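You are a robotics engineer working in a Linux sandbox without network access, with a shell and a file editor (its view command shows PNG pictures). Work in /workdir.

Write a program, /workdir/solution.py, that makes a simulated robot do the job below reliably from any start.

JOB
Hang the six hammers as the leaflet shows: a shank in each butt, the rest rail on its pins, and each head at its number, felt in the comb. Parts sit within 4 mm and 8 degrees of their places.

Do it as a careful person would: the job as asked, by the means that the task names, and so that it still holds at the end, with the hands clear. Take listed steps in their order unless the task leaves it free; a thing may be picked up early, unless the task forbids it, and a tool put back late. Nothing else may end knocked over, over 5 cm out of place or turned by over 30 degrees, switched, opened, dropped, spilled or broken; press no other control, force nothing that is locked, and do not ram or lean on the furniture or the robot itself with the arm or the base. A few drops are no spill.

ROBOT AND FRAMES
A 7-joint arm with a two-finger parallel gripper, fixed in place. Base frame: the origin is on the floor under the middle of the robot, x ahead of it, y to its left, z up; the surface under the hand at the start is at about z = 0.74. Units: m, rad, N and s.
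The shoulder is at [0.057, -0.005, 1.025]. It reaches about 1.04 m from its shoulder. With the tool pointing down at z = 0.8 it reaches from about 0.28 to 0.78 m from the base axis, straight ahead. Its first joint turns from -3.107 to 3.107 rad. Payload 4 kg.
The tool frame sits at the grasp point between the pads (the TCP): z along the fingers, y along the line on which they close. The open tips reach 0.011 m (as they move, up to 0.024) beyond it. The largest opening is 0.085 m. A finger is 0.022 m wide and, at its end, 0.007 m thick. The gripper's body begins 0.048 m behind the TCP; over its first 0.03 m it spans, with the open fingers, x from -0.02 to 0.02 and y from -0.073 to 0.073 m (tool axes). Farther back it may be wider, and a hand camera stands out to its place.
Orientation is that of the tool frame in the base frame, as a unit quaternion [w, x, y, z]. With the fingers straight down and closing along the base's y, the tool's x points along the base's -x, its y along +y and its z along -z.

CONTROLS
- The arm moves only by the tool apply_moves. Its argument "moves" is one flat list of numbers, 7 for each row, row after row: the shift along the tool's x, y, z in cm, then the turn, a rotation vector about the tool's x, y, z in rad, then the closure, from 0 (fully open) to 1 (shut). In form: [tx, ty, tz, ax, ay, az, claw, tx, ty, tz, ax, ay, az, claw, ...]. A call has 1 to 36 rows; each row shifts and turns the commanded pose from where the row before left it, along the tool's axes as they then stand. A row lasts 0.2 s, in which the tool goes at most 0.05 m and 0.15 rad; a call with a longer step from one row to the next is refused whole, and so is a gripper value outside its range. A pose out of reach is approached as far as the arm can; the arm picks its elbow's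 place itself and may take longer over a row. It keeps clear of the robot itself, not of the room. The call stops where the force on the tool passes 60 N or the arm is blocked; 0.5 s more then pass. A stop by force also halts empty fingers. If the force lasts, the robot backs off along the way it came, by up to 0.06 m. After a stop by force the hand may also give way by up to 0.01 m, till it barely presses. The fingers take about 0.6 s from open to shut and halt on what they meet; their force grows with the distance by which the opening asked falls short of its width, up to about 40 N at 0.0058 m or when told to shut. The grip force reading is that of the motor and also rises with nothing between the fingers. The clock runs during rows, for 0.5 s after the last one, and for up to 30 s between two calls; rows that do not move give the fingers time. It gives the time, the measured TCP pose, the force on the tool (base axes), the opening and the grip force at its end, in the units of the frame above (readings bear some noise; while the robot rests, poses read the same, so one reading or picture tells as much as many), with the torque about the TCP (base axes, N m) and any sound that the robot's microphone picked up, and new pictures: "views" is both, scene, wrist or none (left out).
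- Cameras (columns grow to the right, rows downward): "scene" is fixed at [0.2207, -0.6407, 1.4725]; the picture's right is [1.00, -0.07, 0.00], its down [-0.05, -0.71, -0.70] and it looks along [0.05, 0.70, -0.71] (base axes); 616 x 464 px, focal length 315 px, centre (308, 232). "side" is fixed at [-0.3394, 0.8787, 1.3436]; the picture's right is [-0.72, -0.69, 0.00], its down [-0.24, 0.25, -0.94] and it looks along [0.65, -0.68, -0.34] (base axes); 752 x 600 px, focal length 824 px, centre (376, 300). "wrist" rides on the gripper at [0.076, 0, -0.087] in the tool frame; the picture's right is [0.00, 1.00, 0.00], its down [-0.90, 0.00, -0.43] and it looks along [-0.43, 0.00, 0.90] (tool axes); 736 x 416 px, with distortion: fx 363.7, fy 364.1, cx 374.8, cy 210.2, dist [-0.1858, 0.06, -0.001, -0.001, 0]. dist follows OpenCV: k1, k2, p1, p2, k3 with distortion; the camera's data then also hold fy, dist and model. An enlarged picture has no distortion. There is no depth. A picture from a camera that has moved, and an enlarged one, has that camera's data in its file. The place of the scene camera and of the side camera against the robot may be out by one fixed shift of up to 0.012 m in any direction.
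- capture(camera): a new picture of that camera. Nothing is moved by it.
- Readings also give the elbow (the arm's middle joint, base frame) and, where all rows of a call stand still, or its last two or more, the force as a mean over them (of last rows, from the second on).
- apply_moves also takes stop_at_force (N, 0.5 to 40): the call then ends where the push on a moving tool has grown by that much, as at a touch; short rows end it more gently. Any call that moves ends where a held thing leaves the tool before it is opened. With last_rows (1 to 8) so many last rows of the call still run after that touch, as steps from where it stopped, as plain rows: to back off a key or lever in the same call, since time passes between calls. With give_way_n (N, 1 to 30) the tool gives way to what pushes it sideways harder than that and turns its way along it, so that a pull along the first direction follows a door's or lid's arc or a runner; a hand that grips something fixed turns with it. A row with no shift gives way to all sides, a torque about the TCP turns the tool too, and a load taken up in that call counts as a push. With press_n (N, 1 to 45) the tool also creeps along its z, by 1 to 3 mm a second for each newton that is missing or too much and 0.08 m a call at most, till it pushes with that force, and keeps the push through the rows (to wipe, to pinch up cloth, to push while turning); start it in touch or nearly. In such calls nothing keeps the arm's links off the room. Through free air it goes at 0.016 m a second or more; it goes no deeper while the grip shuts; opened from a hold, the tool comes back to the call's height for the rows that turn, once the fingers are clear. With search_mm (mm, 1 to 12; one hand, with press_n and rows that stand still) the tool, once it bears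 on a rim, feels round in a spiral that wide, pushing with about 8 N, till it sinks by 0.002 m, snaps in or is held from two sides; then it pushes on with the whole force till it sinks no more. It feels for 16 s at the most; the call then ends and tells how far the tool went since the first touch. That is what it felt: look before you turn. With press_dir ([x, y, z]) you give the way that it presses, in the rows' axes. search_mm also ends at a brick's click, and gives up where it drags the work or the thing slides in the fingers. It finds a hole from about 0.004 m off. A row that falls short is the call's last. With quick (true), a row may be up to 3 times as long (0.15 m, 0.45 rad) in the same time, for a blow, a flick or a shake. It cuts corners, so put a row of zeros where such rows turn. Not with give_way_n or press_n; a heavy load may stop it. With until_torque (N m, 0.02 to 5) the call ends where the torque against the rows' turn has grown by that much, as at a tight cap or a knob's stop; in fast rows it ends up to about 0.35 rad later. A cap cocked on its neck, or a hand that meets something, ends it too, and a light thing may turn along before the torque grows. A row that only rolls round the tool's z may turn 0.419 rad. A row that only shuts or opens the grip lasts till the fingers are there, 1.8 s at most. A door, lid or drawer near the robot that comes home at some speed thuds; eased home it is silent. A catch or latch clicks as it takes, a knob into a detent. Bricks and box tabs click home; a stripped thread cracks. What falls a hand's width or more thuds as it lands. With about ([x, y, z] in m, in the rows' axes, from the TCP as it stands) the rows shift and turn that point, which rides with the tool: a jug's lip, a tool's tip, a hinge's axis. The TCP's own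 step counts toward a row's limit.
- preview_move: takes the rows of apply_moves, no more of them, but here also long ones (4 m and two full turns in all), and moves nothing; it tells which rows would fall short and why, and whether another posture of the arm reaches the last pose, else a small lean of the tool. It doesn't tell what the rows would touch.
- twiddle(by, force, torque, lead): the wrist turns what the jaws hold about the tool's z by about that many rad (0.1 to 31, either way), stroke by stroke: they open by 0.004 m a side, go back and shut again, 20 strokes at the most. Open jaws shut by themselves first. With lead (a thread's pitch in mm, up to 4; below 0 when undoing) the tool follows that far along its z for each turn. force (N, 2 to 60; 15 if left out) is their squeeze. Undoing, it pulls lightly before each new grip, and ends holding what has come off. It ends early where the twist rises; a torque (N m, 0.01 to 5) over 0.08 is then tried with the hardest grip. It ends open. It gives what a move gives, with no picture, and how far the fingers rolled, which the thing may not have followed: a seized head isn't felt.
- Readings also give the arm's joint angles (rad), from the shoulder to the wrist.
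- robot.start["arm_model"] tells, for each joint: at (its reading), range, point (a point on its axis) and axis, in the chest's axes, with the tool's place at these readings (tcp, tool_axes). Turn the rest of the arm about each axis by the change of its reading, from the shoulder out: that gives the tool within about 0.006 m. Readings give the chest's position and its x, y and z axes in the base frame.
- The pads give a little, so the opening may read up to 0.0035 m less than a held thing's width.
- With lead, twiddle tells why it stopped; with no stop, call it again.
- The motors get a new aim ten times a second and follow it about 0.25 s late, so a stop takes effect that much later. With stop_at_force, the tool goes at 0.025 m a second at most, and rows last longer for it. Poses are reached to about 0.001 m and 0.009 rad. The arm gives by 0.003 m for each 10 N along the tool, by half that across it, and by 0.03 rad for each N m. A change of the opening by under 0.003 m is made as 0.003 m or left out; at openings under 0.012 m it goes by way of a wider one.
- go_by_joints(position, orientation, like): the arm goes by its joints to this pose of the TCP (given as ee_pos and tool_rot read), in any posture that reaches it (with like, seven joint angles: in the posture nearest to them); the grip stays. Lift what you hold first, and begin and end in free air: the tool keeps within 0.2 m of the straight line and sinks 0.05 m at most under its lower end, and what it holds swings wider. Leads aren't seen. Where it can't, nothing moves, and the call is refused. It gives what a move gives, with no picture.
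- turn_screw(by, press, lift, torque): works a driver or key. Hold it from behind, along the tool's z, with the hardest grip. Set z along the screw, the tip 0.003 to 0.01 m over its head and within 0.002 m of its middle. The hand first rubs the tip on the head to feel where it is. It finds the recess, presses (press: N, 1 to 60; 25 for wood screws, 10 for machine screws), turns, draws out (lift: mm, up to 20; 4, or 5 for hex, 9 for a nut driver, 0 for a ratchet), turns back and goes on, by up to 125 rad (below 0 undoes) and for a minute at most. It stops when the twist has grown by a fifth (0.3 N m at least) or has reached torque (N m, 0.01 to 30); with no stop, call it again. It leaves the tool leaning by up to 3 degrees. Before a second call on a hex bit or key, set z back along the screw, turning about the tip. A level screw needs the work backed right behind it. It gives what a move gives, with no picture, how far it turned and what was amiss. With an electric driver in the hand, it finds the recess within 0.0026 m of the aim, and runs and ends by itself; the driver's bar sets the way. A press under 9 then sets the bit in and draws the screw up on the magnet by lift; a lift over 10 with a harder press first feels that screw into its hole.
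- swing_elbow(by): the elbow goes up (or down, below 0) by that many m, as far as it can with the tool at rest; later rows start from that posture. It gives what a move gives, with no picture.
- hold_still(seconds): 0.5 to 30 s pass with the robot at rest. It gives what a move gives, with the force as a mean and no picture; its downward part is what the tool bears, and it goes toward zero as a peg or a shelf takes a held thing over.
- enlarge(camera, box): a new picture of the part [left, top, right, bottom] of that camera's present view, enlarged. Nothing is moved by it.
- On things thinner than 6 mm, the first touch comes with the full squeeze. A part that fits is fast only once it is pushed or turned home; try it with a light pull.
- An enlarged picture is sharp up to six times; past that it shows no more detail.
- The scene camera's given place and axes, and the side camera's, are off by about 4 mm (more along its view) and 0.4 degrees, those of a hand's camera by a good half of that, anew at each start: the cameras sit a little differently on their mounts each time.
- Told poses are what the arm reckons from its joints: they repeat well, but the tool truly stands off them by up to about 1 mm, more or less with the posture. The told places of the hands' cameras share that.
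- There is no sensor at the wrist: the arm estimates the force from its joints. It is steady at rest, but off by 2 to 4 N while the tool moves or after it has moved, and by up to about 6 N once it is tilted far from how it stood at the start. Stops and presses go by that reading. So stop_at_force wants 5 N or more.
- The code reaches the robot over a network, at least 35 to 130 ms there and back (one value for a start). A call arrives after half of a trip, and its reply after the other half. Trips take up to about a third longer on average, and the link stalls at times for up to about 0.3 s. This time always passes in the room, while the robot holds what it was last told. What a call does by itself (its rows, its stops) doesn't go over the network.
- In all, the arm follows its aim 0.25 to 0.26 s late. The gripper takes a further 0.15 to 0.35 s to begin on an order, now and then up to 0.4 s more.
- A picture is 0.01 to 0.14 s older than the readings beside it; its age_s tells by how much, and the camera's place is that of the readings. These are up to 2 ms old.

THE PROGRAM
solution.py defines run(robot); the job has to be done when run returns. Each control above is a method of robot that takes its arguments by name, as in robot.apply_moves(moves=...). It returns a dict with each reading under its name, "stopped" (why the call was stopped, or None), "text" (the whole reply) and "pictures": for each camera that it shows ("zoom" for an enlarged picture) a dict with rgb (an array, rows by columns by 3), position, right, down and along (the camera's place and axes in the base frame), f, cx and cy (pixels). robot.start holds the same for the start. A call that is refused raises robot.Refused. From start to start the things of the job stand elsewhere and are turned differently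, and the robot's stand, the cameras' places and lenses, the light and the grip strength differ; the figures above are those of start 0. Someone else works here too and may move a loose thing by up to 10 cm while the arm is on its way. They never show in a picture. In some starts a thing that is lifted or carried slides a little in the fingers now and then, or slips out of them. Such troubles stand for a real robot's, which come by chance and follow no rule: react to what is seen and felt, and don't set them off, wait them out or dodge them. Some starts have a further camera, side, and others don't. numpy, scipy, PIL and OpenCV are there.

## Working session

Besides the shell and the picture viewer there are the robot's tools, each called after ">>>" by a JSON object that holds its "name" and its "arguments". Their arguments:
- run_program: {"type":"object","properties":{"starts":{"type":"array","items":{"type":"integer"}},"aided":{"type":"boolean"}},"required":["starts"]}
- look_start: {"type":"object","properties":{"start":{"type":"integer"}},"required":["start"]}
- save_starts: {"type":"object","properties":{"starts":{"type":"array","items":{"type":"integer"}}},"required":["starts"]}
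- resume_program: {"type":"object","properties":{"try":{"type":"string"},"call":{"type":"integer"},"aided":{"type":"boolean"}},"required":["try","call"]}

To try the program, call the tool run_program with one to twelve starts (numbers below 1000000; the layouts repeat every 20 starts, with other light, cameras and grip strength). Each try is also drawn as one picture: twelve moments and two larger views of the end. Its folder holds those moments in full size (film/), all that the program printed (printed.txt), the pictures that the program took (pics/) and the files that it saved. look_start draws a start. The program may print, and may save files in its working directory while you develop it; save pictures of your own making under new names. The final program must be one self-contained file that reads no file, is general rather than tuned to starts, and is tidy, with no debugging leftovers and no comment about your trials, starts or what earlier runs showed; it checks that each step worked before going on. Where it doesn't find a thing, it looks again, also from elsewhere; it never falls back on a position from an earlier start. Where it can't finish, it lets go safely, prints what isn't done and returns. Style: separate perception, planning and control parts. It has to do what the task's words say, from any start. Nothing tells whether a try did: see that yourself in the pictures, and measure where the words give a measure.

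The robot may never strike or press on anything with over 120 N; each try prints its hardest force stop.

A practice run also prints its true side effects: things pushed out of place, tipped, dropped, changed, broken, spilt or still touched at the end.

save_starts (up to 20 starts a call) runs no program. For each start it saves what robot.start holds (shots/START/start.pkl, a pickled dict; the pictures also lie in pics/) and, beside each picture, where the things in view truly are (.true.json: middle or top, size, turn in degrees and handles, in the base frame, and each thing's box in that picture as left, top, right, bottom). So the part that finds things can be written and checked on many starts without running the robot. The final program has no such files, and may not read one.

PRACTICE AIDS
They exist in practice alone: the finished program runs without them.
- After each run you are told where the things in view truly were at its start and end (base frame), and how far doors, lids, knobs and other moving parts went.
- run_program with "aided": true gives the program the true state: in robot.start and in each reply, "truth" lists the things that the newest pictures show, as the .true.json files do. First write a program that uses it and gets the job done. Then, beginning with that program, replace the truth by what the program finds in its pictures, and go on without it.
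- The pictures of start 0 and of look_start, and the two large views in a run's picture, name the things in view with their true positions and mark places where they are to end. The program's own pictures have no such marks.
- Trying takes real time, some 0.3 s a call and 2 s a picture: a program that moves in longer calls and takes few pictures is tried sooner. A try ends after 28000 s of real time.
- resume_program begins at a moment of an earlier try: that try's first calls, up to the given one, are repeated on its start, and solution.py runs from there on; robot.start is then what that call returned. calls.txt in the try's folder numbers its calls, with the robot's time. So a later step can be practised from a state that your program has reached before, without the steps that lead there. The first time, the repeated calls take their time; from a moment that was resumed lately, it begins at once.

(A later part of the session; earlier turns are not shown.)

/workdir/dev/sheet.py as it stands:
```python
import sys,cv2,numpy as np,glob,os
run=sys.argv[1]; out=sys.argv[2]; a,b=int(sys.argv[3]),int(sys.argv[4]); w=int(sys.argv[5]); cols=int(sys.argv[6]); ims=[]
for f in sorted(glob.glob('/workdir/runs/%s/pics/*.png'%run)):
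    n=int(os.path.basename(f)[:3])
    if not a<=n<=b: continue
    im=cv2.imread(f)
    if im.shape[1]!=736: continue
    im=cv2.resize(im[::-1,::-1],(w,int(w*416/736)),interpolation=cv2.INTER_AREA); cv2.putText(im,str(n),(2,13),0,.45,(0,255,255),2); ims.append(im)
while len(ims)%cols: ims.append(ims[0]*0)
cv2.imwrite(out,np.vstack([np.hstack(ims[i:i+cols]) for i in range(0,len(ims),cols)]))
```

```bash
cd /workdir; cat runs/046_*/printed.txt | wc -c; cmp solution.py dev/final_v30.py && cmp solution.py runs/046_start1000/solution.py && echo final-in-place; python - <<'E'
import glob,cv2,numpy as np
ims=[]
for d in sorted(glob.glob('/workdir/runs/046_*')):
    fs=[f for f in sorted(glob.glob(d+'/pics/*.png')) if cv2.imread(f).shape[1]==736]
    print(d[-4:],len(fs),end='; ')
    im=cv2.resize(cv2.imread(fs[-1])[::-1,::-1],(460,260),interpolation=cv2.INTER_AREA); cv2.putText(im,d[-4:],(3,18),0,.6,(0,255,255),2); ims.append(im)
cv2.imwrite('/tmp/ends.png',np.vstack([np.hstack(ims[i:i+4]) for i in range(0,12,4)]))
E
for s in 1013 1016 1015 1006; do python dev/sheet.py 046_start$s /tmp/s$s.png 0 999 128 14; done
```

```text
0
final-in-place
1000 84; 1002 84; 1004 86; 1006 101; 1007 86; 1011 84; 1013 103; 1015 99; 1016 96; 1017 84; 1018 88; 1019 89; 
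```

View /tmp/ends.png

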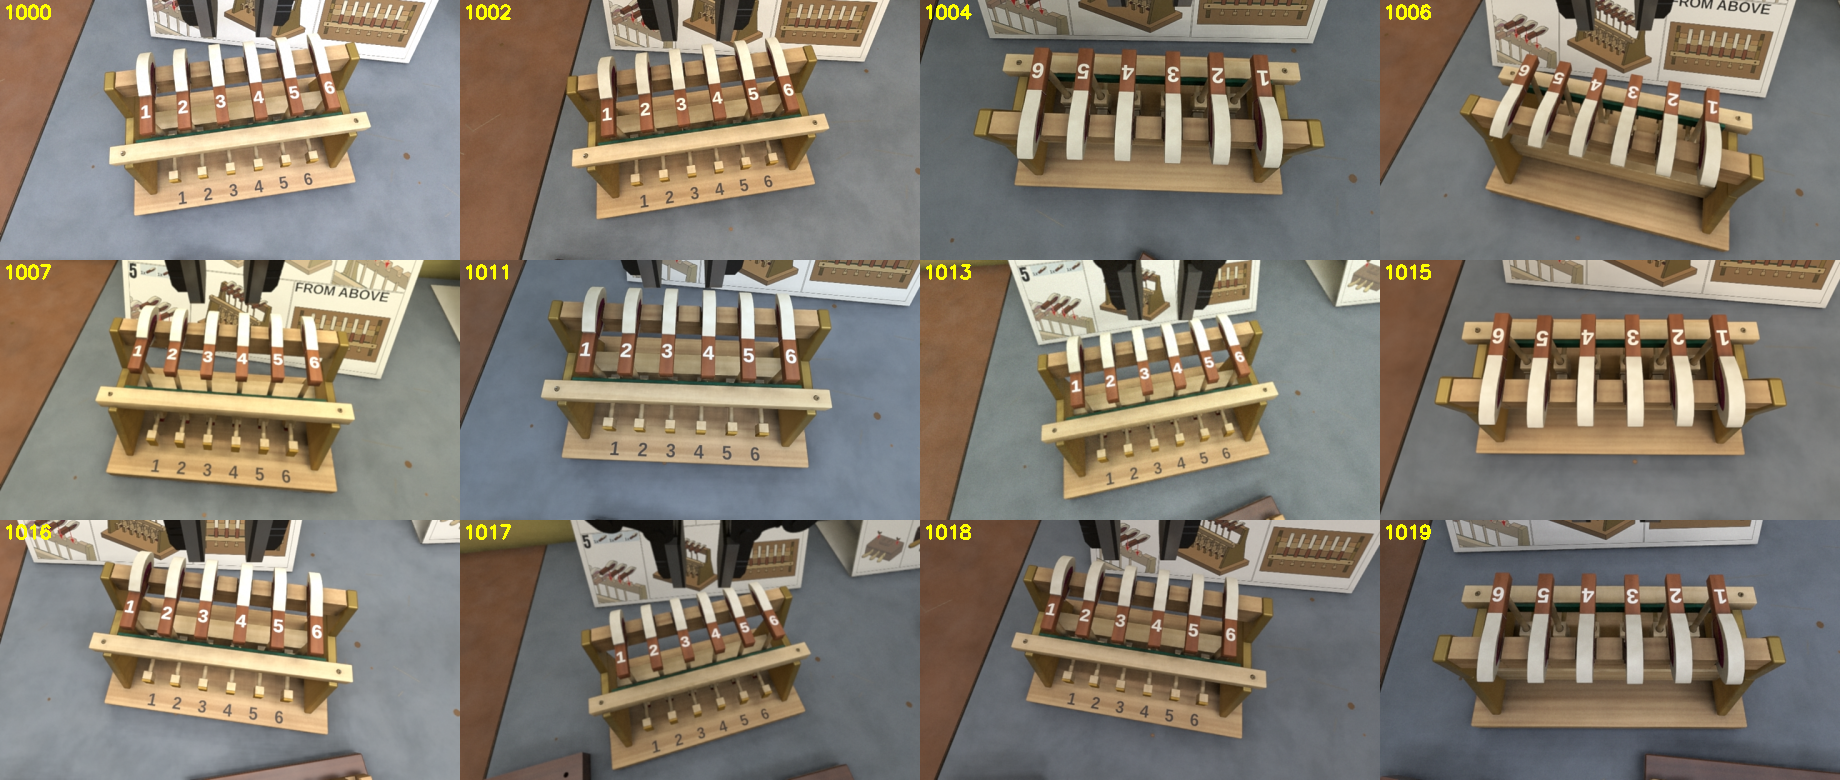

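View /tmp/s1013.png

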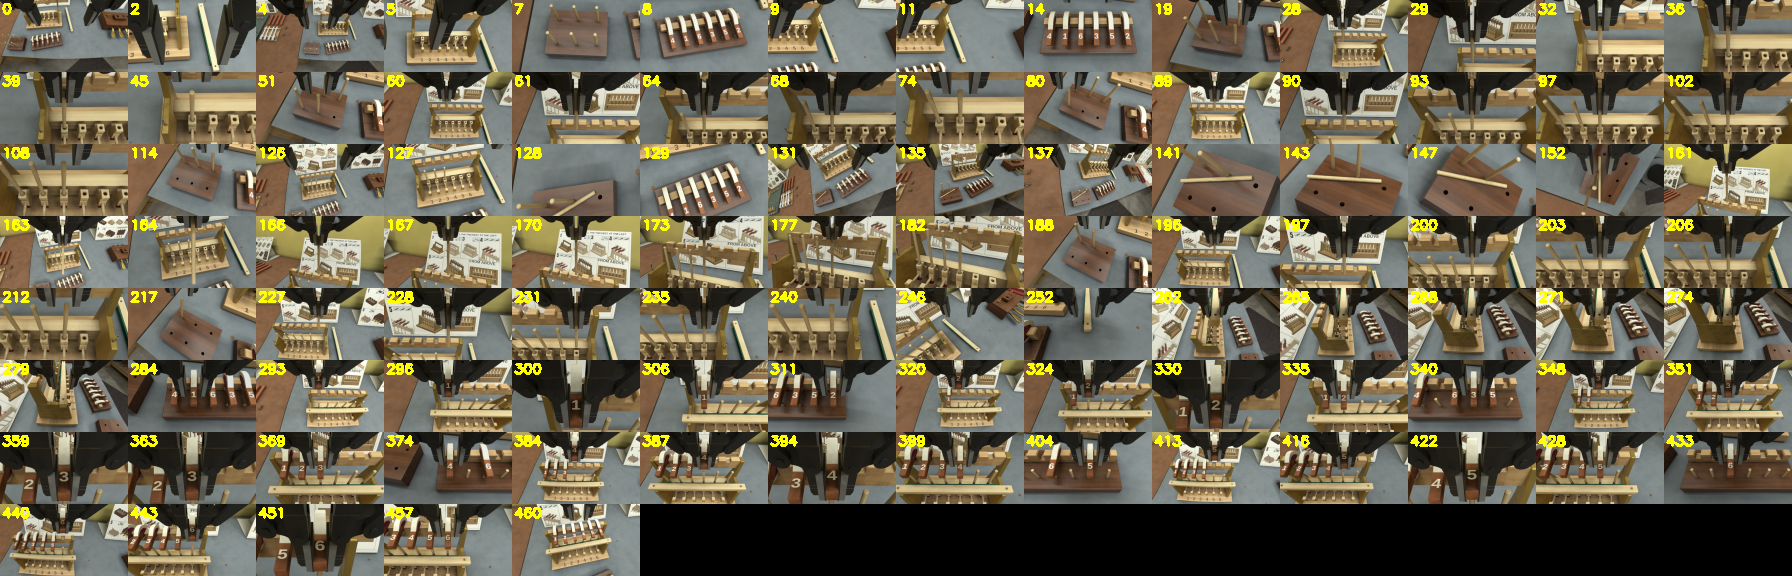

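View /tmp/s1016.png

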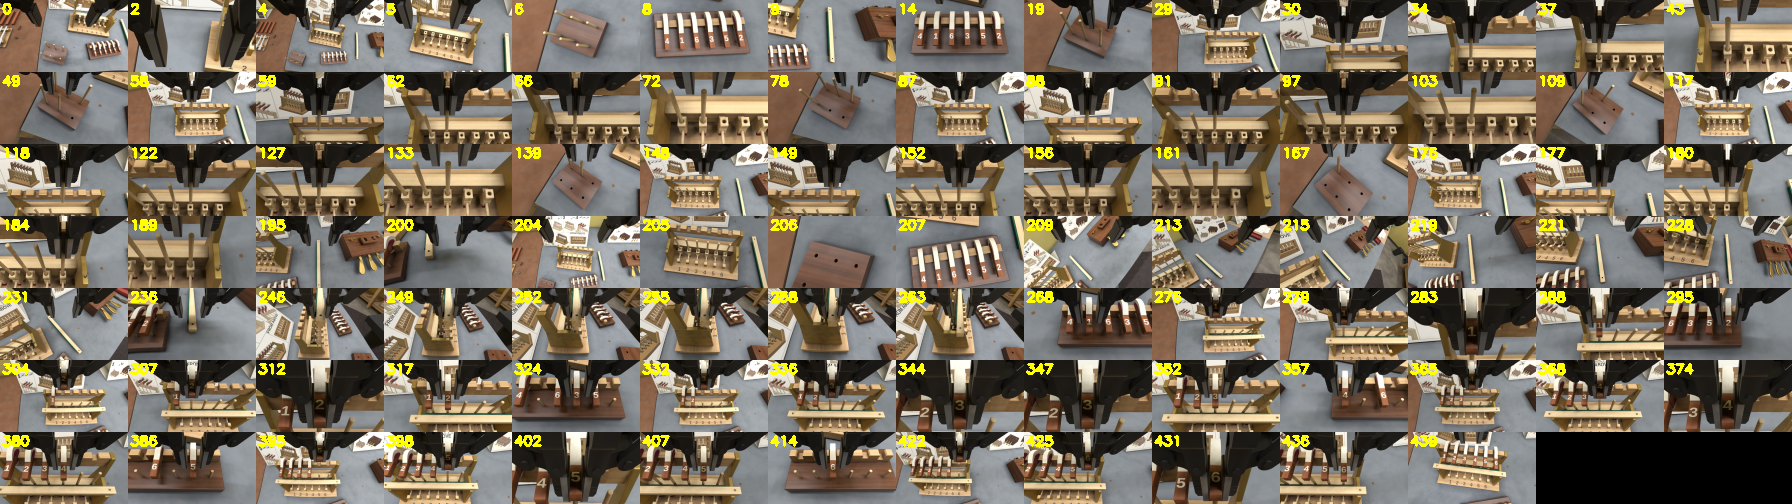

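View /tmp/s1015.png

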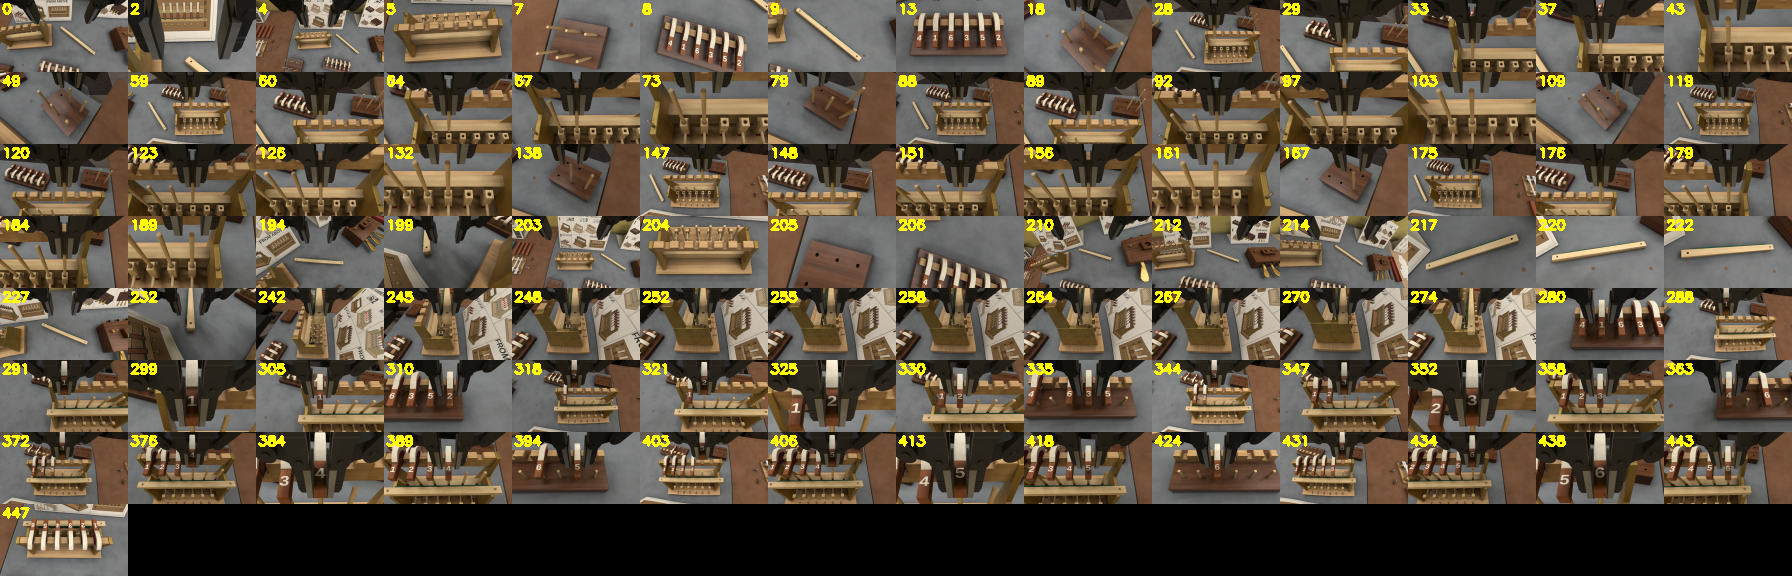

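View /tmp/s1006.png

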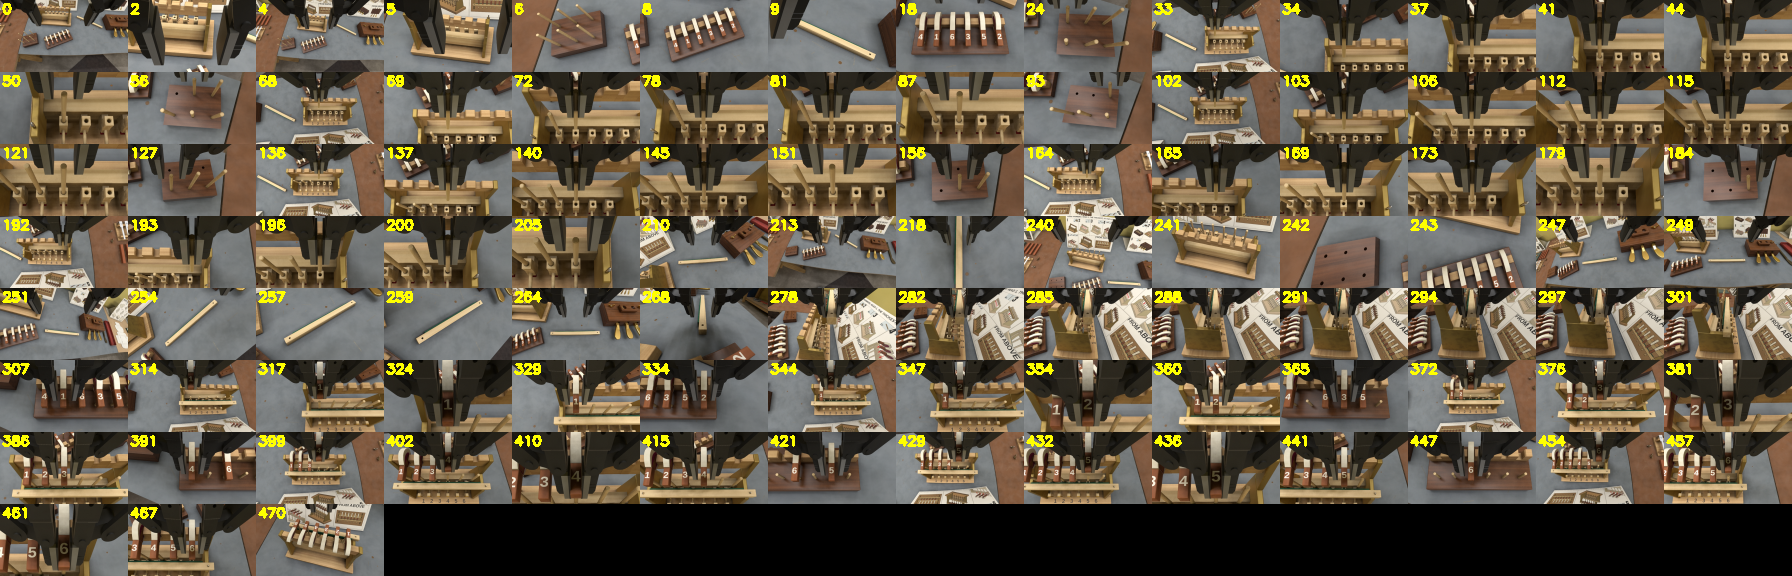

